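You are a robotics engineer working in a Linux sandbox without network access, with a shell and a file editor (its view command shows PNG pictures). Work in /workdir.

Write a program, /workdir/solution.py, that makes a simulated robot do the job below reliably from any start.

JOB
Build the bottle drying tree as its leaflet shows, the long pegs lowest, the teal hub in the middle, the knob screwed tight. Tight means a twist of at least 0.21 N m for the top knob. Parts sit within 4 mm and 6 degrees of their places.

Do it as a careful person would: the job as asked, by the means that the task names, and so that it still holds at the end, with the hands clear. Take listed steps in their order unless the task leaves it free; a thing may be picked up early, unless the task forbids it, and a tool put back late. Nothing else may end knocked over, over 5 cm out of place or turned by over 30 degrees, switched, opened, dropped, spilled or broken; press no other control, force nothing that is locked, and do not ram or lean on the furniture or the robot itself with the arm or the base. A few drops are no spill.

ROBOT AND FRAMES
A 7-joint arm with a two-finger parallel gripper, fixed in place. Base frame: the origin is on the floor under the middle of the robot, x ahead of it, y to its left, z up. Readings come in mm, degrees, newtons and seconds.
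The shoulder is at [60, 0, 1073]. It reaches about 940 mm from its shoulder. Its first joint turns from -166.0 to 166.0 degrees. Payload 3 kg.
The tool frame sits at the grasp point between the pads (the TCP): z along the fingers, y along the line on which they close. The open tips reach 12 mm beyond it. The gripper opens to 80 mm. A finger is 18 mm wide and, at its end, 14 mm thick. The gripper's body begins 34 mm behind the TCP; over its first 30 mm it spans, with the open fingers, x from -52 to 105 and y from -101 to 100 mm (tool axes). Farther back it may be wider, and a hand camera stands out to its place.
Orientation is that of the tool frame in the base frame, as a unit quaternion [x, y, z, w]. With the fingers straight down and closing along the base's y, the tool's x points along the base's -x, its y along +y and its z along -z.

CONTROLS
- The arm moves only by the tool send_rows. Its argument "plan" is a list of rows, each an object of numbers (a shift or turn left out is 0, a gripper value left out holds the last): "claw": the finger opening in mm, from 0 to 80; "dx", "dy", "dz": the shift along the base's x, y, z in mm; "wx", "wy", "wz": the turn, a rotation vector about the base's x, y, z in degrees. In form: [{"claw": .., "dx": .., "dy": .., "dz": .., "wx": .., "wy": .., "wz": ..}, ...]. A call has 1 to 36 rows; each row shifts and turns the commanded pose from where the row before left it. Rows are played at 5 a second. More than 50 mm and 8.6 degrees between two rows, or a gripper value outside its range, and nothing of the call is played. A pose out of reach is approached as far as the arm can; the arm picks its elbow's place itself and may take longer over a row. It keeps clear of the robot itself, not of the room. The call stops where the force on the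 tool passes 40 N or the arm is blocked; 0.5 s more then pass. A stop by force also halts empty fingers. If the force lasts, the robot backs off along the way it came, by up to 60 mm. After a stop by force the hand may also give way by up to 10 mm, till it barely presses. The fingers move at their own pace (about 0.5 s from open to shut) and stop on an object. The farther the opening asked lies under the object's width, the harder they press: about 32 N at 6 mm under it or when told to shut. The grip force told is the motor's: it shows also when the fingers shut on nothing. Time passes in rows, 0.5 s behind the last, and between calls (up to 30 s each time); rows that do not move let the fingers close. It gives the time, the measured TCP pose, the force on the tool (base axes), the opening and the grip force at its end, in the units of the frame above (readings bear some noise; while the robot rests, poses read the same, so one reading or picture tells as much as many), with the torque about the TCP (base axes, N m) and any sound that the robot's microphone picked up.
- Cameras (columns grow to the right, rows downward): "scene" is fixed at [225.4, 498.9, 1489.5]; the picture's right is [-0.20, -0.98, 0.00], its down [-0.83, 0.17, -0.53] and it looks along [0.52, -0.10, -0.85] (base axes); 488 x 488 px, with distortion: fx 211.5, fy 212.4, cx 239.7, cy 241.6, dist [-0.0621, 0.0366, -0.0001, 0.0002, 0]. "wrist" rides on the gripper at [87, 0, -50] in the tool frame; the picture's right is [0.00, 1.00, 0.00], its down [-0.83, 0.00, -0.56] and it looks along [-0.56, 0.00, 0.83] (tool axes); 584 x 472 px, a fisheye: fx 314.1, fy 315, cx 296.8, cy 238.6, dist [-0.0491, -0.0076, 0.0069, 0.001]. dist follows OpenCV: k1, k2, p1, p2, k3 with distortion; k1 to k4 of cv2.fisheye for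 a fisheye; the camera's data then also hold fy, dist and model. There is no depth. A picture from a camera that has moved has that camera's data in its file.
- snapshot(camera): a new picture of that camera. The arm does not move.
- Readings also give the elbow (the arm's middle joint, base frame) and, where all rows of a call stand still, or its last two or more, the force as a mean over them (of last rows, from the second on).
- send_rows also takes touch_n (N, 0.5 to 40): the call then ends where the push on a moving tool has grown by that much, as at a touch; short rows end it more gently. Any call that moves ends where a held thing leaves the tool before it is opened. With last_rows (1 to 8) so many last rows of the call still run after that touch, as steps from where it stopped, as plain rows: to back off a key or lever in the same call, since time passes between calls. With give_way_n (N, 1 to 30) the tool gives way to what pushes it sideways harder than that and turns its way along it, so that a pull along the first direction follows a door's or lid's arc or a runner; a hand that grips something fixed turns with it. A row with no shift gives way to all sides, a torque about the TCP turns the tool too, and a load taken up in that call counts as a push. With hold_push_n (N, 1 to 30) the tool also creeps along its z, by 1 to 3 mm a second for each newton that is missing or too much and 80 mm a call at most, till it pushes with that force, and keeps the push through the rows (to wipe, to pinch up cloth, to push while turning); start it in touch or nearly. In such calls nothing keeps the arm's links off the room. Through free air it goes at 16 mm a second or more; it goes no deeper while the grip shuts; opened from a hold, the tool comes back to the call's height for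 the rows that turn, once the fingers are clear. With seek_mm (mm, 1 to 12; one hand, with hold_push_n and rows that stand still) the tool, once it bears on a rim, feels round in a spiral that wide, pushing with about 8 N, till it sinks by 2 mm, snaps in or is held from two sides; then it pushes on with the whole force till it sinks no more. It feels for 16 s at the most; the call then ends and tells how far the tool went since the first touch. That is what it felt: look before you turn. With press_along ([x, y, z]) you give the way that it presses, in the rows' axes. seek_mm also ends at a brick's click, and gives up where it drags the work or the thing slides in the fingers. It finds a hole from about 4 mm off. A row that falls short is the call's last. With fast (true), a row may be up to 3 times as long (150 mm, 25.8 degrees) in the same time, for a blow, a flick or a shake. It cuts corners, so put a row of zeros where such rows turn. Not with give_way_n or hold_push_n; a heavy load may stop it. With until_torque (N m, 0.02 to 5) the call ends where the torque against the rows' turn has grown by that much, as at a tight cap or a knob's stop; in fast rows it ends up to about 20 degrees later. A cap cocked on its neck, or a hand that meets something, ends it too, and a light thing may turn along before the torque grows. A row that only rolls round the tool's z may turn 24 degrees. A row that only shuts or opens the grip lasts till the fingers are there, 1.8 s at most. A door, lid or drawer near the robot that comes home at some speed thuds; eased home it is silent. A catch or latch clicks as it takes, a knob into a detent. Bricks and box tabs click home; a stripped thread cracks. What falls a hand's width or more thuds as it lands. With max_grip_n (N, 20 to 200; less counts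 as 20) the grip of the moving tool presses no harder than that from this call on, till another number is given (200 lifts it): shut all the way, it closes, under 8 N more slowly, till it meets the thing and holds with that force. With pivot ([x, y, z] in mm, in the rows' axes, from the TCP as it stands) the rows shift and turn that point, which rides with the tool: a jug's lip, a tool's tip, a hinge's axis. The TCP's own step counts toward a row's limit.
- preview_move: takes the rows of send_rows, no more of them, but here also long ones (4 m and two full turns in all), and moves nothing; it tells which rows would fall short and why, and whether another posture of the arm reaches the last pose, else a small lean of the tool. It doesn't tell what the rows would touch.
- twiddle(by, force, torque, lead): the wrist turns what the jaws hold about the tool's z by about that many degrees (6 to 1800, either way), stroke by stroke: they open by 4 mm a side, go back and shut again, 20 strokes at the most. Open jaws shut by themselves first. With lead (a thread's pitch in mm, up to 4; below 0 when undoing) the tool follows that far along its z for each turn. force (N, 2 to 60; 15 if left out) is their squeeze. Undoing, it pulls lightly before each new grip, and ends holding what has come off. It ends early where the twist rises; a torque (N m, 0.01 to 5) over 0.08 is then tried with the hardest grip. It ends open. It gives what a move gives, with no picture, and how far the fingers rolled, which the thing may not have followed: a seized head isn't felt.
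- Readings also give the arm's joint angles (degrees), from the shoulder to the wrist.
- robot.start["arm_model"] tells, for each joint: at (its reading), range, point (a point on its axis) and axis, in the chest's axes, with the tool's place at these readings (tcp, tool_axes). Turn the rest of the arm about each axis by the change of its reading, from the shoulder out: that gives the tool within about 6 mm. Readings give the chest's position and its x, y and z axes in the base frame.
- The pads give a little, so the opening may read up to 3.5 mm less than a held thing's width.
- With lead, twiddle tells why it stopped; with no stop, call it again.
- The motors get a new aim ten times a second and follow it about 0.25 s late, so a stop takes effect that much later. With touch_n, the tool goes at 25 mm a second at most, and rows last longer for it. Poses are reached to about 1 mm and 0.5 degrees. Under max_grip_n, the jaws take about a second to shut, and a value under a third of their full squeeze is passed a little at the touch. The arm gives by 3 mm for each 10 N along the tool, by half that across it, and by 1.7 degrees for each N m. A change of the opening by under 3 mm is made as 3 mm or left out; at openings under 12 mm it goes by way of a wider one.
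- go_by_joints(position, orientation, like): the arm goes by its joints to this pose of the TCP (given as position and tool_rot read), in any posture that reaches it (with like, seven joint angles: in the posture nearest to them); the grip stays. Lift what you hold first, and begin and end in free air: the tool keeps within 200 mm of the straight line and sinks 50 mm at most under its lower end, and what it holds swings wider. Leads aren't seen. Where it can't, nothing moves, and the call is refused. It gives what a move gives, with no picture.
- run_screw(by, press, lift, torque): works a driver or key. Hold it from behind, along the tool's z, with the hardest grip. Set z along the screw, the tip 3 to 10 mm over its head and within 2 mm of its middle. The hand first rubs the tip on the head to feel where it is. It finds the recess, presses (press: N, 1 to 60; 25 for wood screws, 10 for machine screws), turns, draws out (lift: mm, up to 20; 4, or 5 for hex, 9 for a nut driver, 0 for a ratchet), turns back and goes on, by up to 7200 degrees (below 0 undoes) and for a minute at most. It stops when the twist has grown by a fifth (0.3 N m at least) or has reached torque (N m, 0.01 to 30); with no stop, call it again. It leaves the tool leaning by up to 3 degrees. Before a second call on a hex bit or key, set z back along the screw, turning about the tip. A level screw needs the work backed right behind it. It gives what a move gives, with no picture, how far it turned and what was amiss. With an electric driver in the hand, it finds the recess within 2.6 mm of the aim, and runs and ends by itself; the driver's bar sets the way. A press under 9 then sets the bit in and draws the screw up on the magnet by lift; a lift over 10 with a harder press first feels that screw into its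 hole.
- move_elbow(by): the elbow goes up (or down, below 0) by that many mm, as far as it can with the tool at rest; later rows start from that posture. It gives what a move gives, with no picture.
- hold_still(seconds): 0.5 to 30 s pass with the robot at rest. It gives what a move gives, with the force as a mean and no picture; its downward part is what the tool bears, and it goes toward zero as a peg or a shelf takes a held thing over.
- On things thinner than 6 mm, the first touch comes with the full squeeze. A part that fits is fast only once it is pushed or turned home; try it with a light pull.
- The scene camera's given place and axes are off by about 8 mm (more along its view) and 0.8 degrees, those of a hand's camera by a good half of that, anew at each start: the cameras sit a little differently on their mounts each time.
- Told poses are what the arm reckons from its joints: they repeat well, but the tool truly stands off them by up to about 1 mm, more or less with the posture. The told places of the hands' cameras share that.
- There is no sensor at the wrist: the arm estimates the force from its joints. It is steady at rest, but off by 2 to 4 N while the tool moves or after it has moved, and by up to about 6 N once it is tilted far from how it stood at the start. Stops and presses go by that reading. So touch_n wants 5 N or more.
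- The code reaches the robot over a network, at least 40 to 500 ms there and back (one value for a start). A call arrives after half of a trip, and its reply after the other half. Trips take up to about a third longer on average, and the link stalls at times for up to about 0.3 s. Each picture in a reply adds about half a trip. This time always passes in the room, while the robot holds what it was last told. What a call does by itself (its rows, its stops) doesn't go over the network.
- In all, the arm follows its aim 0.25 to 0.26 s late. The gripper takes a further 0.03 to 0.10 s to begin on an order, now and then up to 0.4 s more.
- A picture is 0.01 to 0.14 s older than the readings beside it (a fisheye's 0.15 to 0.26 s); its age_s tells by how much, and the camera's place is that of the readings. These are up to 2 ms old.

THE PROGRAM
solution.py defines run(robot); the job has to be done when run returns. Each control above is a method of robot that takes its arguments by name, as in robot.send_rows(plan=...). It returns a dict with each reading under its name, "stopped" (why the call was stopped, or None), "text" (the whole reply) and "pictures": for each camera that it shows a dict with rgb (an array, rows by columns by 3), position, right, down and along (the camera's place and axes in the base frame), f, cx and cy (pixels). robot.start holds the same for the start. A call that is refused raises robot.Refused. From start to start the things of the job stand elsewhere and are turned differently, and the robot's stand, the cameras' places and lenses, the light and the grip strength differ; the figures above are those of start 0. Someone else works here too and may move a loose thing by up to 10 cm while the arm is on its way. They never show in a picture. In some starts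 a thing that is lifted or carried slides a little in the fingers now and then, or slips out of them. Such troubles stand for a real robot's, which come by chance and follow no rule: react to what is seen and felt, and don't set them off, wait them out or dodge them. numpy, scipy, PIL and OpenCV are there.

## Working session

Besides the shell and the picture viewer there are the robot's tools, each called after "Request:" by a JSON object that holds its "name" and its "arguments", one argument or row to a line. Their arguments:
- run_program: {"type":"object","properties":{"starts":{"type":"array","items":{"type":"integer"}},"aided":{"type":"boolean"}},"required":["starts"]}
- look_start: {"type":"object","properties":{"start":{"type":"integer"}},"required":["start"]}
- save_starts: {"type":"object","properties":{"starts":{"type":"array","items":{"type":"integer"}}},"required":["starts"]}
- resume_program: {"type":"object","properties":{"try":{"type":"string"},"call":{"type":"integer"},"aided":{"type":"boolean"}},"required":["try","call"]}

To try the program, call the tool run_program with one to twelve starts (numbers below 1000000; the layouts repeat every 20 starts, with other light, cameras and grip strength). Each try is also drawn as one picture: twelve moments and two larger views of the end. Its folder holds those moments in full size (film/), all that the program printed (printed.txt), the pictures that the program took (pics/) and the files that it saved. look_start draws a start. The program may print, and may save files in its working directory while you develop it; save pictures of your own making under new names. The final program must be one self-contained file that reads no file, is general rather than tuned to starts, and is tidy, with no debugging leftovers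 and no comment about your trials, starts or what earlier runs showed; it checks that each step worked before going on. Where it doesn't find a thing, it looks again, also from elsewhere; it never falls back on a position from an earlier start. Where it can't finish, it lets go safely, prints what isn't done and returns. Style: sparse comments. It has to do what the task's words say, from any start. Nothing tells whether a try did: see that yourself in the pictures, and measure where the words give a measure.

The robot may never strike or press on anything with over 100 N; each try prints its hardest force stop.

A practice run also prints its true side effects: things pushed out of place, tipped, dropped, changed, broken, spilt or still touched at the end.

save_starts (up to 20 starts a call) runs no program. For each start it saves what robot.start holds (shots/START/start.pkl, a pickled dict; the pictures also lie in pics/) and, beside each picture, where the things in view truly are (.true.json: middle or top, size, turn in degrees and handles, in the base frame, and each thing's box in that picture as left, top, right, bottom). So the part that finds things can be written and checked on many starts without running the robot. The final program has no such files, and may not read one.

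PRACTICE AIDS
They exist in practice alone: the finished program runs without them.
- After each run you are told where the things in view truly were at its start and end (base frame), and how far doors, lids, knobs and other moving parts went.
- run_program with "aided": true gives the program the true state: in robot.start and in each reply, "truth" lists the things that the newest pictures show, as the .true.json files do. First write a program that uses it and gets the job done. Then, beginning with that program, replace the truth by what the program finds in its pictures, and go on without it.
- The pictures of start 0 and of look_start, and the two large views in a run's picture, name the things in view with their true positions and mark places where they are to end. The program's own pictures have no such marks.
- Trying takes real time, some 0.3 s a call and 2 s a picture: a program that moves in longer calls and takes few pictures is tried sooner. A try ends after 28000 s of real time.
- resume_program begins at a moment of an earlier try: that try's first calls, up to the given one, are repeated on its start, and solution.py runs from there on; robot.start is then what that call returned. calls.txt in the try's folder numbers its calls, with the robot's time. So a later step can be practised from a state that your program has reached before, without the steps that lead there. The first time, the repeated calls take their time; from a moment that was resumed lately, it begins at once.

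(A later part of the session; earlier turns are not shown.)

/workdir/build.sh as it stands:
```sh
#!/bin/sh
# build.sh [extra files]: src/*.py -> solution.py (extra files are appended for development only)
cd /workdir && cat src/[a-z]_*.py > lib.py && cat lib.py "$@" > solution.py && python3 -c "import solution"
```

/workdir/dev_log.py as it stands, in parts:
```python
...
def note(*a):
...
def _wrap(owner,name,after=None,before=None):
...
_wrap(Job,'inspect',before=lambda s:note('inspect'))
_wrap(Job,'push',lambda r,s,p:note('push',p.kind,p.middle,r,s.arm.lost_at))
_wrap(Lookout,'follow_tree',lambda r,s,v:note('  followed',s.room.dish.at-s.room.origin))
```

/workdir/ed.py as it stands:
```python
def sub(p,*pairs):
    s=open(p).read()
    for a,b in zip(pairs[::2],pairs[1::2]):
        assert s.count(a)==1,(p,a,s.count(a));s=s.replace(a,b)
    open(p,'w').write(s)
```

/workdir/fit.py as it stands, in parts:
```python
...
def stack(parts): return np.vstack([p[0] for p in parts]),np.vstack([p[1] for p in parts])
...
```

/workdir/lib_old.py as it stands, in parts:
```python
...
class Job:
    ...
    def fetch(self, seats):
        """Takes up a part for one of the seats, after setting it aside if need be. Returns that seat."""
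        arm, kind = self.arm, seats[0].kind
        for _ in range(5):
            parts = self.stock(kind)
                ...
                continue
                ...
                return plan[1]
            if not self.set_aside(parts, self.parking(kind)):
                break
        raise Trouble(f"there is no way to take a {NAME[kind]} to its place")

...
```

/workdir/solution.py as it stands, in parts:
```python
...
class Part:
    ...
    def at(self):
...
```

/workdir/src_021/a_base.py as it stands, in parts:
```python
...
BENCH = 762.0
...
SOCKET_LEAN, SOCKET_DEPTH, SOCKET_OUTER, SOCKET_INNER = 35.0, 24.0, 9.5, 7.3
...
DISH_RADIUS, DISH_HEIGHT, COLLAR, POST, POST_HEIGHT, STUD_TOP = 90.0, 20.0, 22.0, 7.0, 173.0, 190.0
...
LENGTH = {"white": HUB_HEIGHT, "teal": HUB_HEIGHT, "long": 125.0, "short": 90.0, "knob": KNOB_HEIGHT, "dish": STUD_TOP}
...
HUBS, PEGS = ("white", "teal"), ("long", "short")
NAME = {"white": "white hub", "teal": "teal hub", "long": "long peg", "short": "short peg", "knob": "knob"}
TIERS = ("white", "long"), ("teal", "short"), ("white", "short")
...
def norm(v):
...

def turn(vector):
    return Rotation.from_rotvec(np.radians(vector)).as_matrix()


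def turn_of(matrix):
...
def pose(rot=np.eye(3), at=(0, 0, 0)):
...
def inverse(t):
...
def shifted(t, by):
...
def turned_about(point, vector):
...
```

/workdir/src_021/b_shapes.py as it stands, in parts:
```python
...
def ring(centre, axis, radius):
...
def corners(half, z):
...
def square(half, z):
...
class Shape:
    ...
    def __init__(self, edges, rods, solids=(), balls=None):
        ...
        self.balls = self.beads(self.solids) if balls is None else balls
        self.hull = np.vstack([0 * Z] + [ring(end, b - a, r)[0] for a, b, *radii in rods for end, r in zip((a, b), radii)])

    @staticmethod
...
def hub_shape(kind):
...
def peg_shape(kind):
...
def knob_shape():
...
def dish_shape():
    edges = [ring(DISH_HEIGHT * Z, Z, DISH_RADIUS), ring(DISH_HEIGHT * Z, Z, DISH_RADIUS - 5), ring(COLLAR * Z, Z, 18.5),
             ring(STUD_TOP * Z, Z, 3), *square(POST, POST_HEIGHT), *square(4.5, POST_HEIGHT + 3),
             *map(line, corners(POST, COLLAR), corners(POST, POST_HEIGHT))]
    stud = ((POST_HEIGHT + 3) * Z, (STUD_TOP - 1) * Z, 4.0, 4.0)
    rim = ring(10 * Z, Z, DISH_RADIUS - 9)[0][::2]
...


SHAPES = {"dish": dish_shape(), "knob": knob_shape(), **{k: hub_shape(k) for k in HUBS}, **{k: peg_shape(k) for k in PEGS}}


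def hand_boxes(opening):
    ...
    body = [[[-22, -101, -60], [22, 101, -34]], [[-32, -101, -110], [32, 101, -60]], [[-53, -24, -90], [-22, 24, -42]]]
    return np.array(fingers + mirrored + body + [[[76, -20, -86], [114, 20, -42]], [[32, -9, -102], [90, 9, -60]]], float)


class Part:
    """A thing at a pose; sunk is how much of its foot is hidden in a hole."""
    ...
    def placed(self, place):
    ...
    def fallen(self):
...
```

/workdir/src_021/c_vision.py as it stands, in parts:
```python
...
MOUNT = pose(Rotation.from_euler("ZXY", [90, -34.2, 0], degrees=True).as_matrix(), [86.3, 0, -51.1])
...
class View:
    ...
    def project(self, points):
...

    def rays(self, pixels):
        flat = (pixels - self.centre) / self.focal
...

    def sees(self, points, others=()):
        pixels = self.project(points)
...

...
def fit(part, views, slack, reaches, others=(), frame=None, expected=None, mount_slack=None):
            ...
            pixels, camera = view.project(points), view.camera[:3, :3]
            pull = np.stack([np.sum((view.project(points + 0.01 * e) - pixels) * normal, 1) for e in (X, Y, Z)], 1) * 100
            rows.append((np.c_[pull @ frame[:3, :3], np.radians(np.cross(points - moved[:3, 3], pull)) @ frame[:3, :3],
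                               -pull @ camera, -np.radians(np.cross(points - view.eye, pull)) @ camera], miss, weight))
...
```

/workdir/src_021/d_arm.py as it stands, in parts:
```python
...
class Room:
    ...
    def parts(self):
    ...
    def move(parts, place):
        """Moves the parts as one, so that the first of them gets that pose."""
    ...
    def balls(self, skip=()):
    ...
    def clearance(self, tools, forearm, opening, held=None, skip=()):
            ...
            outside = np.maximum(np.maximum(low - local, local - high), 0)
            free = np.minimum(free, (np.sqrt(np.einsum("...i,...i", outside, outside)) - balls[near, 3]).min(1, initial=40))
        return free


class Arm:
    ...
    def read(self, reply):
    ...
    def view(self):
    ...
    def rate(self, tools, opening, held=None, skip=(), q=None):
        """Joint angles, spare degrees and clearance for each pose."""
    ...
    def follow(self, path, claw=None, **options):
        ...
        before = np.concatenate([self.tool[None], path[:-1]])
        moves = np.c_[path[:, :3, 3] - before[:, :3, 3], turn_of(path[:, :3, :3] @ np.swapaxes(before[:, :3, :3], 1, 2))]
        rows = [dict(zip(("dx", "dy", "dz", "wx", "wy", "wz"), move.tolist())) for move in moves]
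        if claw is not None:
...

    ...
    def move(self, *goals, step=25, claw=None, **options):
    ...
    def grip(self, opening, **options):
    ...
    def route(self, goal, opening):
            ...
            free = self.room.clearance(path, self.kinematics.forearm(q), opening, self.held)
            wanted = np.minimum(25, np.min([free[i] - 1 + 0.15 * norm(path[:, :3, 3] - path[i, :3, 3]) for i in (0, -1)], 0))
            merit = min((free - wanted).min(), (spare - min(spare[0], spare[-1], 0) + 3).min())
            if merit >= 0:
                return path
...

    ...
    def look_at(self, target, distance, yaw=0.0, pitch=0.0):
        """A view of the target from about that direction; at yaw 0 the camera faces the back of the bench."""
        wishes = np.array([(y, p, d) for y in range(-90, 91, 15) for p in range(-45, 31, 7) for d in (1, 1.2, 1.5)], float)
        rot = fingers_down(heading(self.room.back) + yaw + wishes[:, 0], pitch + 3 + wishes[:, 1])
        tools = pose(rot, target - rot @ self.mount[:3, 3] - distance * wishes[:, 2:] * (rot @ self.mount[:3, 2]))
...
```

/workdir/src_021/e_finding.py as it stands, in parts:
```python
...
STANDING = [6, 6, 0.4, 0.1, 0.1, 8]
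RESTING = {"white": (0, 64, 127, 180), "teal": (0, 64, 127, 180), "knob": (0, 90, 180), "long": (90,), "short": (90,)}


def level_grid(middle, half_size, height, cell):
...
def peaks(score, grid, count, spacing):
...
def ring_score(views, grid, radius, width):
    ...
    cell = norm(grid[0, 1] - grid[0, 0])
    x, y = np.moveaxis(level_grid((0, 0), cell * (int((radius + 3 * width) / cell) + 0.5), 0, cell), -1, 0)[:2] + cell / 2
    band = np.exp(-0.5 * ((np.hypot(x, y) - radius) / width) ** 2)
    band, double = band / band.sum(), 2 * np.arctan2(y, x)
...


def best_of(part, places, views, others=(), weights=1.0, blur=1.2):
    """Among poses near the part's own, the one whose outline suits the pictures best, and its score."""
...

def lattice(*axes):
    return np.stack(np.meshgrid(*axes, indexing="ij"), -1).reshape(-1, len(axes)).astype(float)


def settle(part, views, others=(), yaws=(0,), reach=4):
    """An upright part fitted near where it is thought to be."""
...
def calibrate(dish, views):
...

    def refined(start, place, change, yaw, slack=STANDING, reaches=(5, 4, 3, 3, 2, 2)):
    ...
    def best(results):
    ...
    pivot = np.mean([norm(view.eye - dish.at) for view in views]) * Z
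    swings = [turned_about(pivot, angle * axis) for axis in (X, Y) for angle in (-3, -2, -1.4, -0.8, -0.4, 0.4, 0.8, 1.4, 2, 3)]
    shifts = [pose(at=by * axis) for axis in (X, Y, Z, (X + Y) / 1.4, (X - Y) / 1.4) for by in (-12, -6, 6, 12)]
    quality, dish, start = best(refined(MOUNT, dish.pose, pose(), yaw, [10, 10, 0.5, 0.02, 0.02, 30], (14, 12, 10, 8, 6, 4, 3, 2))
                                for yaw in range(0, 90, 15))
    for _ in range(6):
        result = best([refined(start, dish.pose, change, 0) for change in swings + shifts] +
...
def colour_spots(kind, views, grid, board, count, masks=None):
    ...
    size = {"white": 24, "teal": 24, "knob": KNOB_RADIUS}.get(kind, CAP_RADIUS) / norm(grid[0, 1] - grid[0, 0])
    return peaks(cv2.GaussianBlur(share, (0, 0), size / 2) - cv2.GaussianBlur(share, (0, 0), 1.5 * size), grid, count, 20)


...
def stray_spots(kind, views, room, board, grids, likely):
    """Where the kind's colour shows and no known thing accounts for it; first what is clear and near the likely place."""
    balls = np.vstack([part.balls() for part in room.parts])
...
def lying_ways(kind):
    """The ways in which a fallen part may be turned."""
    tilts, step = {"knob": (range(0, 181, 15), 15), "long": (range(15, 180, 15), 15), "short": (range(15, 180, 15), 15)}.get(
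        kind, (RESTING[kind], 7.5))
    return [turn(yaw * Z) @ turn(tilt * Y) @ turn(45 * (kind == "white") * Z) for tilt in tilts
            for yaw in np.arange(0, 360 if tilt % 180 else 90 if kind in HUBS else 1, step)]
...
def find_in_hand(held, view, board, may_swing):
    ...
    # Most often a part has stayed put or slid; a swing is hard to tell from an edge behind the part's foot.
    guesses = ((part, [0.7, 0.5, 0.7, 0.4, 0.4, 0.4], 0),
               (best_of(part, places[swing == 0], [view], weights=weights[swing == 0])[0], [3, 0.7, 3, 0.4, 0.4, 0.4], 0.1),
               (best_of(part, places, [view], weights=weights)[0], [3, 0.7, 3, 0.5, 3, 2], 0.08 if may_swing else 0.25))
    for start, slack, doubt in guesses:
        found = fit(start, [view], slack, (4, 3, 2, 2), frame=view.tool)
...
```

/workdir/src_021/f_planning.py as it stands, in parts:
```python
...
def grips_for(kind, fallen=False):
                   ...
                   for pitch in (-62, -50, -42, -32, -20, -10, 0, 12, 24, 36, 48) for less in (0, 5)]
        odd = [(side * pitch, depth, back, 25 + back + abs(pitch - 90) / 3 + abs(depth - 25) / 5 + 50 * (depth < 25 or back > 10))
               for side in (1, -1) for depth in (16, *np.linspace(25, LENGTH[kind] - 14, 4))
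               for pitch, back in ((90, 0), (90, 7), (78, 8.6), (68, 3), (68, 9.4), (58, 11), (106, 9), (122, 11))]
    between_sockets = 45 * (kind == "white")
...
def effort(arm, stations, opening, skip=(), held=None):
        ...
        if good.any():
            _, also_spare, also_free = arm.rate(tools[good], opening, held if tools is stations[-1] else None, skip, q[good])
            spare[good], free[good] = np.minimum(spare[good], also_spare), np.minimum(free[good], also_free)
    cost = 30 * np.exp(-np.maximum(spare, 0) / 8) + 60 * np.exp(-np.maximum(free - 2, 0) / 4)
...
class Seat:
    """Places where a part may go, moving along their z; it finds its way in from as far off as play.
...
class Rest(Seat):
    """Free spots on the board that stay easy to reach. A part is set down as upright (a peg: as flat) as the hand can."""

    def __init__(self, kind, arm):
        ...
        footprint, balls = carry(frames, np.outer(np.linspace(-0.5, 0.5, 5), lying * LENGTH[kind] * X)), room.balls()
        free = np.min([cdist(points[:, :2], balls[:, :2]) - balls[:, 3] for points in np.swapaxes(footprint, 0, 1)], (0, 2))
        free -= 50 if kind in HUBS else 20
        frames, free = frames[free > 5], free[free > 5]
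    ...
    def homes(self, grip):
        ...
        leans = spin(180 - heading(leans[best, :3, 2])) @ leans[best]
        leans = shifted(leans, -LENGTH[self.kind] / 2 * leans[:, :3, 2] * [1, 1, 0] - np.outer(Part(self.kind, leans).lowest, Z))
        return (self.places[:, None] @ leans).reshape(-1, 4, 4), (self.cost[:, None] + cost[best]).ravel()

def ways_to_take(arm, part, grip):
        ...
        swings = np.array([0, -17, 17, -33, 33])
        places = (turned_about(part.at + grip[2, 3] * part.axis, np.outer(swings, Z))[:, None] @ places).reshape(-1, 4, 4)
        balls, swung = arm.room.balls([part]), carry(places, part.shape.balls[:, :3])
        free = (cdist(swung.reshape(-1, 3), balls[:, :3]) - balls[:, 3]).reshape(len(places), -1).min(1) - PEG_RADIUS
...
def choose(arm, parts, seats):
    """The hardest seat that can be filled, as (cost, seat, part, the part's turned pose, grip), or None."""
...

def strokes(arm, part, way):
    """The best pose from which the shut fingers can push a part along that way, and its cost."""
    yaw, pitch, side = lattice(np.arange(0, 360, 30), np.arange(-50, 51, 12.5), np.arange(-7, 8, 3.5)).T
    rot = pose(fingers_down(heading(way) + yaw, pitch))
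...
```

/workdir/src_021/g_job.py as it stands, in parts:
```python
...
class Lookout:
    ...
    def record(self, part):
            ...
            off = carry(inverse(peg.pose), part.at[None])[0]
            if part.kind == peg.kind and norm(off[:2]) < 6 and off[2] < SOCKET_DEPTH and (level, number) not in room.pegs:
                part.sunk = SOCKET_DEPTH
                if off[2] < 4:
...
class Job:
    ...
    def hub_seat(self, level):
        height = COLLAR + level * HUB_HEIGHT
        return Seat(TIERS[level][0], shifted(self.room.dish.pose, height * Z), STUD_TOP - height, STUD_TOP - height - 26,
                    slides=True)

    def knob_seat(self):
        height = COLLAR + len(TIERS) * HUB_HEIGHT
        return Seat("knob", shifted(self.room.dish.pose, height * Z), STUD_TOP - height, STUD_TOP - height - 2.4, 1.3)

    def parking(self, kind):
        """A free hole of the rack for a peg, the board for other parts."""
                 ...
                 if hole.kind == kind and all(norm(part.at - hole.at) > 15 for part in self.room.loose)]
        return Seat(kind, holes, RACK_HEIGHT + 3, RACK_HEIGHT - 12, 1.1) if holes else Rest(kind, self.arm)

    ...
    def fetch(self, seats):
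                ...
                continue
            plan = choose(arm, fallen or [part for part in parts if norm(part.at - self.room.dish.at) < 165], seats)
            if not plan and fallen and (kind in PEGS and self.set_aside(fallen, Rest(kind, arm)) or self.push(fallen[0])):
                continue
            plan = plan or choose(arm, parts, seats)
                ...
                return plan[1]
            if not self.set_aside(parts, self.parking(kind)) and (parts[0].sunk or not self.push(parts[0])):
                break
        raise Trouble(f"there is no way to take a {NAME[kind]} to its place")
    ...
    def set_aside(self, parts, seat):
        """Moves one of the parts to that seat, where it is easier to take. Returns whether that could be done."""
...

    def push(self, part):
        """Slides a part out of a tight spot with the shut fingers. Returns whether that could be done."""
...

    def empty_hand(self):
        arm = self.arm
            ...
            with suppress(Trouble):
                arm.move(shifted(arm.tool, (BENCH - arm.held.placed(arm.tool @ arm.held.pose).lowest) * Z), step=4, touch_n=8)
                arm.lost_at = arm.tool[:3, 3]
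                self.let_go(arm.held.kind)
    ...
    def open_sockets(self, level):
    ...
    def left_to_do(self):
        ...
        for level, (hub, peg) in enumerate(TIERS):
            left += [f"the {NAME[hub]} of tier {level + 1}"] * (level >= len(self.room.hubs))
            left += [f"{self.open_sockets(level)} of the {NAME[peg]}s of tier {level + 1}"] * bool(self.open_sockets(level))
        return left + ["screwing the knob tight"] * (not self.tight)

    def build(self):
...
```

```bash
cd /workdir && cp -r src src_push && python3 - <<'EOF'
from ed import sub
import re
s=open('src/f_planning.py').read()
s=s[:s.index('\n\ndef strokes')]
open('src/f_planning.py','w').write(s)
s=open('src/g_job.py').read()
a=s.index('    def push(self, part):');b=s.index('    def empty_hand')
open('src/g_job.py','w').write(s[:a]+s[b:])
sub('dev_log.py',"_wrap(Job,'push',lambda r,s,p:note('push',p.kind,p.middle,r,s.arm.lost_at))\n","")
sub('src/g_job.py',
"""            plan = choose(arm, fallen or [part for part in parts if norm(part.at - self.room.dish.at) < 165], seats)
            if not plan and fallen and (kind in PEGS and self.set_aside(fallen, Rest(kind, arm)) or self.push(fallen[0])):
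""","""            plan = choose(arm, fallen or [part for part in parts if norm(part.at - self.room.dish.at) < 165], seats)
            if not plan and fallen and kind in PEGS and self.set_aside(fallen, Rest(kind, arm)):
""",
"""            if not self.set_aside(parts, self.parking(kind)) and (parts[0].sunk or not self.push(parts[0])):
""","""            if not self.set_aside(parts, self.parking(kind)):
""",
"""            if part.kind == peg.kind and norm(off[:2]) < 6 and off[2] < SOCKET_DEPTH and (level, number) not in room.pegs:
""","""            in_socket = part.kind == peg.kind and norm(off[:2]) < 6 and off[2] < SOCKET_DEPTH
            if in_socket and (level, number) not in room.pegs:
""",
"""        return Seat(TIERS[level][0], shifted(self.room.dish.pose, height * Z), STUD_TOP - height, STUD_TOP - height - 26,
                    slides=True)
""","""        entry = STUD_TOP - height
        return Seat(TIERS[level][0], shifted(self.room.dish.pose, height * Z), entry, entry - 26, slides=True)
""",
"""        return Seat("knob", shifted(self.room.dish.pose, height * Z), STUD_TOP - height, STUD_TOP - height - 2.4, 1.3)
""","""        entry = STUD_TOP - height
        return Seat("knob", shifted(self.room.dish.pose, height * Z), entry, entry - 2.4, play=1.3)
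""",
"""RACK_HEIGHT - 12, 1.1) if""","""RACK_HEIGHT - 12, play=1.1) if""",
"""                arm.move(shifted(arm.tool, (BENCH - arm.held.placed(arm.tool @ arm.held.pose).lowest) * Z), step=4, touch_n=8)
""","""                lowest = arm.held.placed(arm.tool @ arm.held.pose).lowest
                arm.move(shifted(arm.tool, (BENCH - lowest) * Z), step=4, touch_n=8)
""",
"""            left += [f"{self.open_sockets(level)} of the {NAME[peg]}s of tier {level + 1}"] * bool(self.open_sockets(level))
""","""            if self.open_sockets(level):
                left.append(f"{self.open_sockets(level)} of the {NAME[peg]}s of tier {level + 1}")
""",
"""            left += [f"the {NAME[hub]} of tier {level + 1}"] * (level >= len(self.room.hubs))
""","""            if level >= len(self.room.hubs):
                left.append(f"the {NAME[hub]} of tier {level + 1}")
""",
"""        return left + ["screwing the knob tight"] * (not self.tight)
""","""        return left if self.tight else left + ["screwing the knob tight"]
""")
sub('src/b_shapes.py',
"""        self.hull = np.vstack([0 * Z] + [ring(end, b - a, r)[0] for a, b, *radii in rods for end, r in zip((a, b), radii)])
""","""        rims = [ring(end, b - a, r)[0] for a, b, *radii in rods for end, r in zip((a, b), radii)]
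        self.hull = np.vstack([0 * Z] + rims)
""",
"""    edges = [ring(DISH_HEIGHT * Z, Z, DISH_RADIUS), ring(DISH_HEIGHT * Z, Z, DISH_RADIUS - 5), ring(COLLAR * Z, Z, 18.5),
             ring(STUD_TOP * Z, Z, 3), *square(POST, POST_HEIGHT), *square(4.5, POST_HEIGHT + 3),
             *map(line, corners(POST, COLLAR), corners(POST, POST_HEIGHT))]
""","""    edges = [ring(DISH_HEIGHT * Z, Z, DISH_RADIUS), ring(DISH_HEIGHT * Z, Z, DISH_RADIUS - 5),
             ring(COLLAR * Z, Z, 18.5), ring(STUD_TOP * Z, Z, 3), *square(POST, POST_HEIGHT),
             *square(4.5, POST_HEIGHT + 3), *map(line, corners(POST, COLLAR), corners(POST, POST_HEIGHT))]
""",
"""SHAPES = {"dish": dish_shape(), "knob": knob_shape(), **{k: hub_shape(k) for k in HUBS}, **{k: peg_shape(k) for k in PEGS}}
""","""SHAPES = {"dish": dish_shape(), "knob": knob_shape(),
          **{kind: hub_shape(kind) for kind in HUBS}, **{kind: peg_shape(kind) for kind in PEGS}}
""",
"""    return np.array(fingers + mirrored + body + [[[76, -20, -86], [114, 20, -42]], [[32, -9, -102], [90, 9, -60]]], float)
""","""    camera = [[[76, -20, -86], [114, 20, -42]], [[32, -9, -102], [90, 9, -60]]]
    return np.array(fingers + mirrored + body + camera, float)
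""")
sub('src/c_vision.py',
"""            pull = np.stack([np.sum((view.project(points + 0.01 * e) - pixels) * normal, 1) for e in (X, Y, Z)], 1) * 100
""","""            pull = np.stack([np.sum((view.project(points + e / 100) - pixels) * normal, 1) for e in (X, Y, Z)], 1) * 100
""")
sub('src/d_arm.py',
"""            free = np.minimum(free, (np.sqrt(np.einsum("...i,...i", outside, outside)) - balls[near, 3]).min(1, initial=40))
""","""            gaps = np.sqrt(np.einsum("...i,...i", outside, outside)) - balls[near, 3]
            free = np.minimum(free, gaps.min(1, initial=40))
""",
"""        moves = np.c_[path[:, :3, 3] - before[:, :3, 3], turn_of(path[:, :3, :3] @ np.swapaxes(before[:, :3, :3], 1, 2))]
""","""        moves = np.c_[path[:, :3, 3] - before[:, :3, 3], turn_of((path @ inverse(before))[:, :3, :3])]
""",
"""            wanted = np.minimum(25, np.min([free[i] - 1 + 0.15 * norm(path[:, :3, 3] - path[i, :3, 3]) for i in (0, -1)], 0))
            merit = min((free - wanted).min(), (spare - min(spare[0], spare[-1], 0) + 3).min())
""","""            wanted = np.min([free[i] - 1 + 0.15 * norm(path[:, :3, 3] - path[i, :3, 3]) for i in (0, -1)], 0)
            merit = min((free - np.minimum(wanted, 25)).min(), (spare - min(spare[0], spare[-1], 0) + 3).min())
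""",
"""        wishes = np.array([(y, p, d) for y in range(-90, 91, 15) for p in range(-45, 31, 7) for d in (1, 1.2, 1.5)], float)
""","""        wishes = lattice(np.arange(-90, 91, 15), np.arange(-45, 31, 7), (1, 1.2, 1.5))
""")
sub('src/e_finding.py',
"""    x, y = np.moveaxis(level_grid((0, 0), cell * (int((radius + 3 * width) / cell) + 0.5), 0, cell), -1, 0)[:2] + cell / 2
""","""    half_size = cell * (int((radius + 3 * width) / cell) + 0.5)
    x, y = np.moveaxis(level_grid((0, 0), half_size, 0, cell), -1, 0)[:2] + cell / 2
""",
"""    swings = [turned_about(pivot, angle * axis) for axis in (X, Y) for angle in (-3, -2, -1.4, -0.8, -0.4, 0.4, 0.8, 1.4, 2, 3)]
""","""    swings = [turned_about(pivot, angle * axis) for axis in (X, -X, Y, -Y) for angle in (0.4, 0.8, 1.4, 2, 3)]
""",
"""    quality, dish, start = best(refined(MOUNT, dish.pose, pose(), yaw, [10, 10, 0.5, 0.02, 0.02, 30], (14, 12, 10, 8, 6, 4, 3, 2))
                                for yaw in range(0, 90, 15))
""","""    coarsely = [10, 10, 0.5, 0.02, 0.02, 30], (14, 12, 10, 8, 6, 4, 3, 2)
    quality, dish, start = best(refined(MOUNT, dish.pose, pose(), yaw, *coarsely) for yaw in range(0, 90, 15))
""",
"""    return peaks(cv2.GaussianBlur(share, (0, 0), size / 2) - cv2.GaussianBlur(share, (0, 0), 1.5 * size), grid, count, 20)
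""","""    patches = cv2.GaussianBlur(share, (0, 0), size / 2) - cv2.GaussianBlur(share, (0, 0), 1.5 * size)
    return peaks(patches, grid, count, 20)
""",
"""Where the kind's colour shows and no known thing accounts for it; first what is clear and near the likely place.""",
"""Where the kind's colour shows and no known thing accounts for it; clear spots near the likely place first.""",
"""    tilts, step = {"knob": (range(0, 181, 15), 15), "long": (range(15, 180, 15), 15), "short": (range(15, 180, 15), 15)}.get(
        kind, (RESTING[kind], 7.5))
""","""    tilts = (0, 64, 127, 180) if kind in HUBS else range(15, 180, 15) if kind in PEGS else range(0, 181, 15)
    step = 7.5 if kind in HUBS else 15
""",
"""RESTING = {"white": (0, 64, 127, 180), "teal": (0, 64, 127, 180), "knob": (0, 90, 180), "long": (90,), "short": (90,)}
""","",
"""    guesses = ((part, [0.7, 0.5, 0.7, 0.4, 0.4, 0.4], 0),
               (best_of(part, places[swing == 0], [view], weights=weights[swing == 0])[0], [3, 0.7, 3, 0.4, 0.4, 0.4], 0.1),
               (best_of(part, places, [view], weights=weights)[0], [3, 0.7, 3, 0.5, 3, 2], 0.08 if may_swing else 0.25))
""","""    has_slid = best_of(part, places[swing == 0], [view], weights=weights[swing == 0])[0]
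    has_swung = best_of(part, places, [view], weights=weights)[0]
    guesses = ((part, [0.7, 0.5, 0.7, 0.4, 0.4, 0.4], 0), (has_slid, [3, 0.7, 3, 0.4, 0.4, 0.4], 0.1),
               (has_swung, [3, 0.7, 3, 0.5, 3, 2], 0.08 if may_swing else 0.25))
""",
"""def lattice(*axes):
    return np.stack(np.meshgrid(*axes, indexing="ij"), -1).reshape(-1, len(axes)).astype(float)


""","")
sub('src/a_base.py',
"""def turn(vector):""","""def lattice(*axes):
    return np.stack(np.meshgrid(*axes, indexing="ij"), -1).reshape(-1, len(axes)).astype(float)


def turn(vector):""")
sub('src/f_planning.py',
"""        odd = [(side * pitch, depth, back, 25 + back + abs(pitch - 90) / 3 + abs(depth - 25) / 5 + 50 * (depth < 25 or back > 10))
""","""        odd = [(side * pitch, depth, back,
                25 + back + abs(pitch - 90) / 3 + abs(depth - 25) / 5 + 50 * (depth < 25 or back > 10))
""",
"""            _, also_spare, also_free = arm.rate(tools[good], opening, held if tools is stations[-1] else None, skip, q[good])
""","""            load = held if tools is stations[-1] else None
            _, also_spare, also_free = arm.rate(tools[good], opening, load, skip, q[good])
""",
'''"""Free spots on the board that stay easy to reach. A part is set down as upright (a peg: as flat) as the hand can."""''',
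'''"""Free spots on the board that stay easy to reach. A part is set down as upright (a peg: as flat) as can be."""''',
"""        free = np.min([cdist(points[:, :2], balls[:, :2]) - balls[:, 3] for points in np.swapaxes(footprint, 0, 1)], (0, 2))
""","""        free = np.min([cdist(footprint[:, i, :2], balls[:, :2]) - balls[:, 3] for i in range(5)], (0, 2))
""",
"""        leans = shifted(leans, -LENGTH[self.kind] / 2 * leans[:, :3, 2] * [1, 1, 0] - np.outer(Part(self.kind, leans).lowest, Z))
""","""        middles = LENGTH[self.kind] / 2 * leans[:, :3, 2] * [1, 1, 0]
        leans = shifted(leans, -middles - np.outer(Part(self.kind, leans).lowest, Z))
""",
"""        places = (turned_about(part.at + grip[2, 3] * part.axis, np.outer(swings, Z))[:, None] @ places).reshape(-1, 4, 4)
""","""        pinch = part.at + grip[2, 3] * part.axis
        places = (turned_about(pinch, np.outer(swings, Z))[:, None] @ places).reshape(-1, 4, 4)
""")
EOF
grep -n RESTING src/*.py; awk 'length > 120 {print FILENAME": "FNR": "length": "$0}' src/*.py; tail -c 300 src/f_planning.py | cat -A | tail -4; ./build.sh && wc -l solution.py; python3 -m pyflakes solution.py 2>&1 | head
```

```text
src/g_job.py: 231: 121:         """Carries the held part to over its seat. Returns its pose when home, and the heights to hover and let go at."""
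   cost = liking + take + (put + 0.03 * abs(q_take[:, None] - q_put).sum(2)).min(1)$
                if cost.min() < best.get(seat, [np.inf])[0]:$
                    best[seat] = cost.min(), seat, part, places[cost.argmin()], grip$
    return max(best.values(), key=lambda plan: plan[0], default=None)$
1630 solution.py
python3.13: No module named pyflakes
```

```bash
cd /workdir && python3 - <<'EOF'
from ed import sub
sub('src/g_job.py','''"""Carries the held part to over its seat. Returns its pose when home, and the heights to hover and let go at."""''','''"""Carries the held part over its seat. Returns its pose when home, and the heights to hover and let go at."""''')
EOF
./build.sh && python3 - <<'EOF'
import ast,collections,re
src=open('/workdir/solution.py').read()
t=ast.parse(src)
names=collections.Counter(re.findall(r'[A-Za-z_][A-Za-z_0-9]*',src))
defs=[n.name for n in ast.walk(t) if isinstance(n,(ast.FunctionDef,ast.ClassDef))]
defs+=[n.id for n in ast.walk(t) if isinstance(n,ast.Name) and isinstance(n.ctx,ast.Store)]
defs+=[n.attr for n in ast.walk(t) if isinstance(n,ast.Attribute) and isinstance(n.ctx,ast.Store)]
defs+=[a.arg for n in ast.walk(t) if isinstance(n,ast.FunctionDef) for a in n.args.args]
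print('unused:',sorted({d for d in defs if names[d]==1}))
# unused locals
for f in ast.walk(t):
    if isinstance(f,ast.FunctionDef):
        st={n.id for n in ast.walk(f) if isinstance(n,ast.Name) and isinstance(n.ctx,ast.Store)}|{a.arg for a in f.args.args}
        ld={n.id for n in ast.walk(f) if isinstance(n,ast.Name) and isinstance(n.ctx,ast.Load)}
        u=st-ld-{'_','self'}
        if u: print(f.name,u)
EOF
head -30 fake.py; timeout 500 python3 fake.py 0 7 2>&1 | tail -12
```

```text
unused: ['rays']
# kinematic stand-in for the robot: exercises planning and the job's logic without pictures
from dv import *
import lib
class Robot:
    class Refused(Exception): pass
    def __init__(s,i):
        s.start=pickle.load(open(f'shots/{i}/start.pkl','rb'));s.T={}
        for cam in ['scene','wrist']:
            for t in json.load(open(f'shots/{i}/pics/000_{cam}.true.json'))['things']: s.T[(t['name'],tuple(t['centre']))]=t
        s.tool=pose(Rotation.from_quat(s.start['tool_rot']).as_matrix(),s.start['position']);s.gap=80;s.q=np.array(s.start['joint angles']);s.rows=0;s.seat=None;s.kind=None
    def reply(s,stopped=None): return {'tool_rot':Rotation.from_matrix(s.tool[:3,:3]).as_quat(),'position':s.tool[:3,3].copy(),'finger_gap':s.gap,'joint angles':s.q,'stopped':stopped,'fingers rolled':50}
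    def send_rows(s,plan,**o):
        arm=s.job.arm;st=None
        for r in plan:
            d=np.array([r[k] for k in('dx','dy','dz')]);w=np.array([r[k] for k in('wx','wy','wz')]);assert norm(d)<50 and norm(w)<8.6,(d,w);s.rows+=1
            s.tool=pose(turn(w)@s.tool[:3,:3],s.tool[:3,3]+d)
            if 'claw' in r: s.gap=r['claw'] or WIDTH[s.kind]
            if 'touch_n' not in o: s.q=arm.kinematics.solve(s.tool[None],(s.q*[1,1,0,1,1,1,1])[None],4)[0][0]
            elif arm.held and s.seat:
                p=arm.held.placed(s.tool@arm.held.pose)
                h=p.lowest-BENCH if isinstance(s.seat,Rest) else (p.at-s.seat.places[0,:3,3])@s.seat.axis-7*(p.kind=='knob')
                if h<0: s.tool=shifted(s.tool,-h*s.seat.axis);st='touch';break
        s.q=arm.kinematics.solve(s.tool[None],(s.q*[1,1,0,1,1,1,1])[None],8)[0][0]
        return s.reply('torque' if 'until_torque' in o else st)
    def twiddle(s,**o): s.gap=46;s.tool=shifted(s.tool,-7*Z);return s.reply('twist')
def world(i):
    r=Robot(i);job=r.job=Job(r);room=job.room;L=job.lookout
    for t in r.T.values():
        k={'long peg':'long','short peg':'short','top knob':'knob'}.get(t['name']) or ('teal' if t['size'][0]<80 else 'white')
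        if t['name']!='drip dish': L.record(Part(k,shifted(spin(t['yaw']),np.r_[t['centre'][:2],762]),25*(k in PEGS)))
0 r713 c66 |w-57(51) [t d171 39/6] [w d176 35/22] [k d155 None] |k0>rest c60 -42 -32 0 -10 |t-57(39) 36 36 -20 0 |w0(3) -42 -32 -10 -10 |k0 rows 1905 t61
7 r523 c65 |w-57(51) [t d214 49/10] [w d174 None] |w-20>rest [k d161 None] |k0>rest -32 24 -10 -10 |t-20(54) -20 -10 -20 -10 |w-38(3) -32 -20 -20 -20 |k0 rows 1868 t65
```

```bash
cd /workdir && python3 - <<'EOF'
s=open('src/c_vision.py').read()
a=s.index('    def rays(self');b=s.index('    def sees(self')
open('src/c_vision.py','w').write(s[:a]+s[b:])
EOF
./build.sh && grep -c truth solution.py; wc -l solution.py; cp solution.py sol_022.py; cp -r src src_022
```

```text
0
1623 solution.py
```

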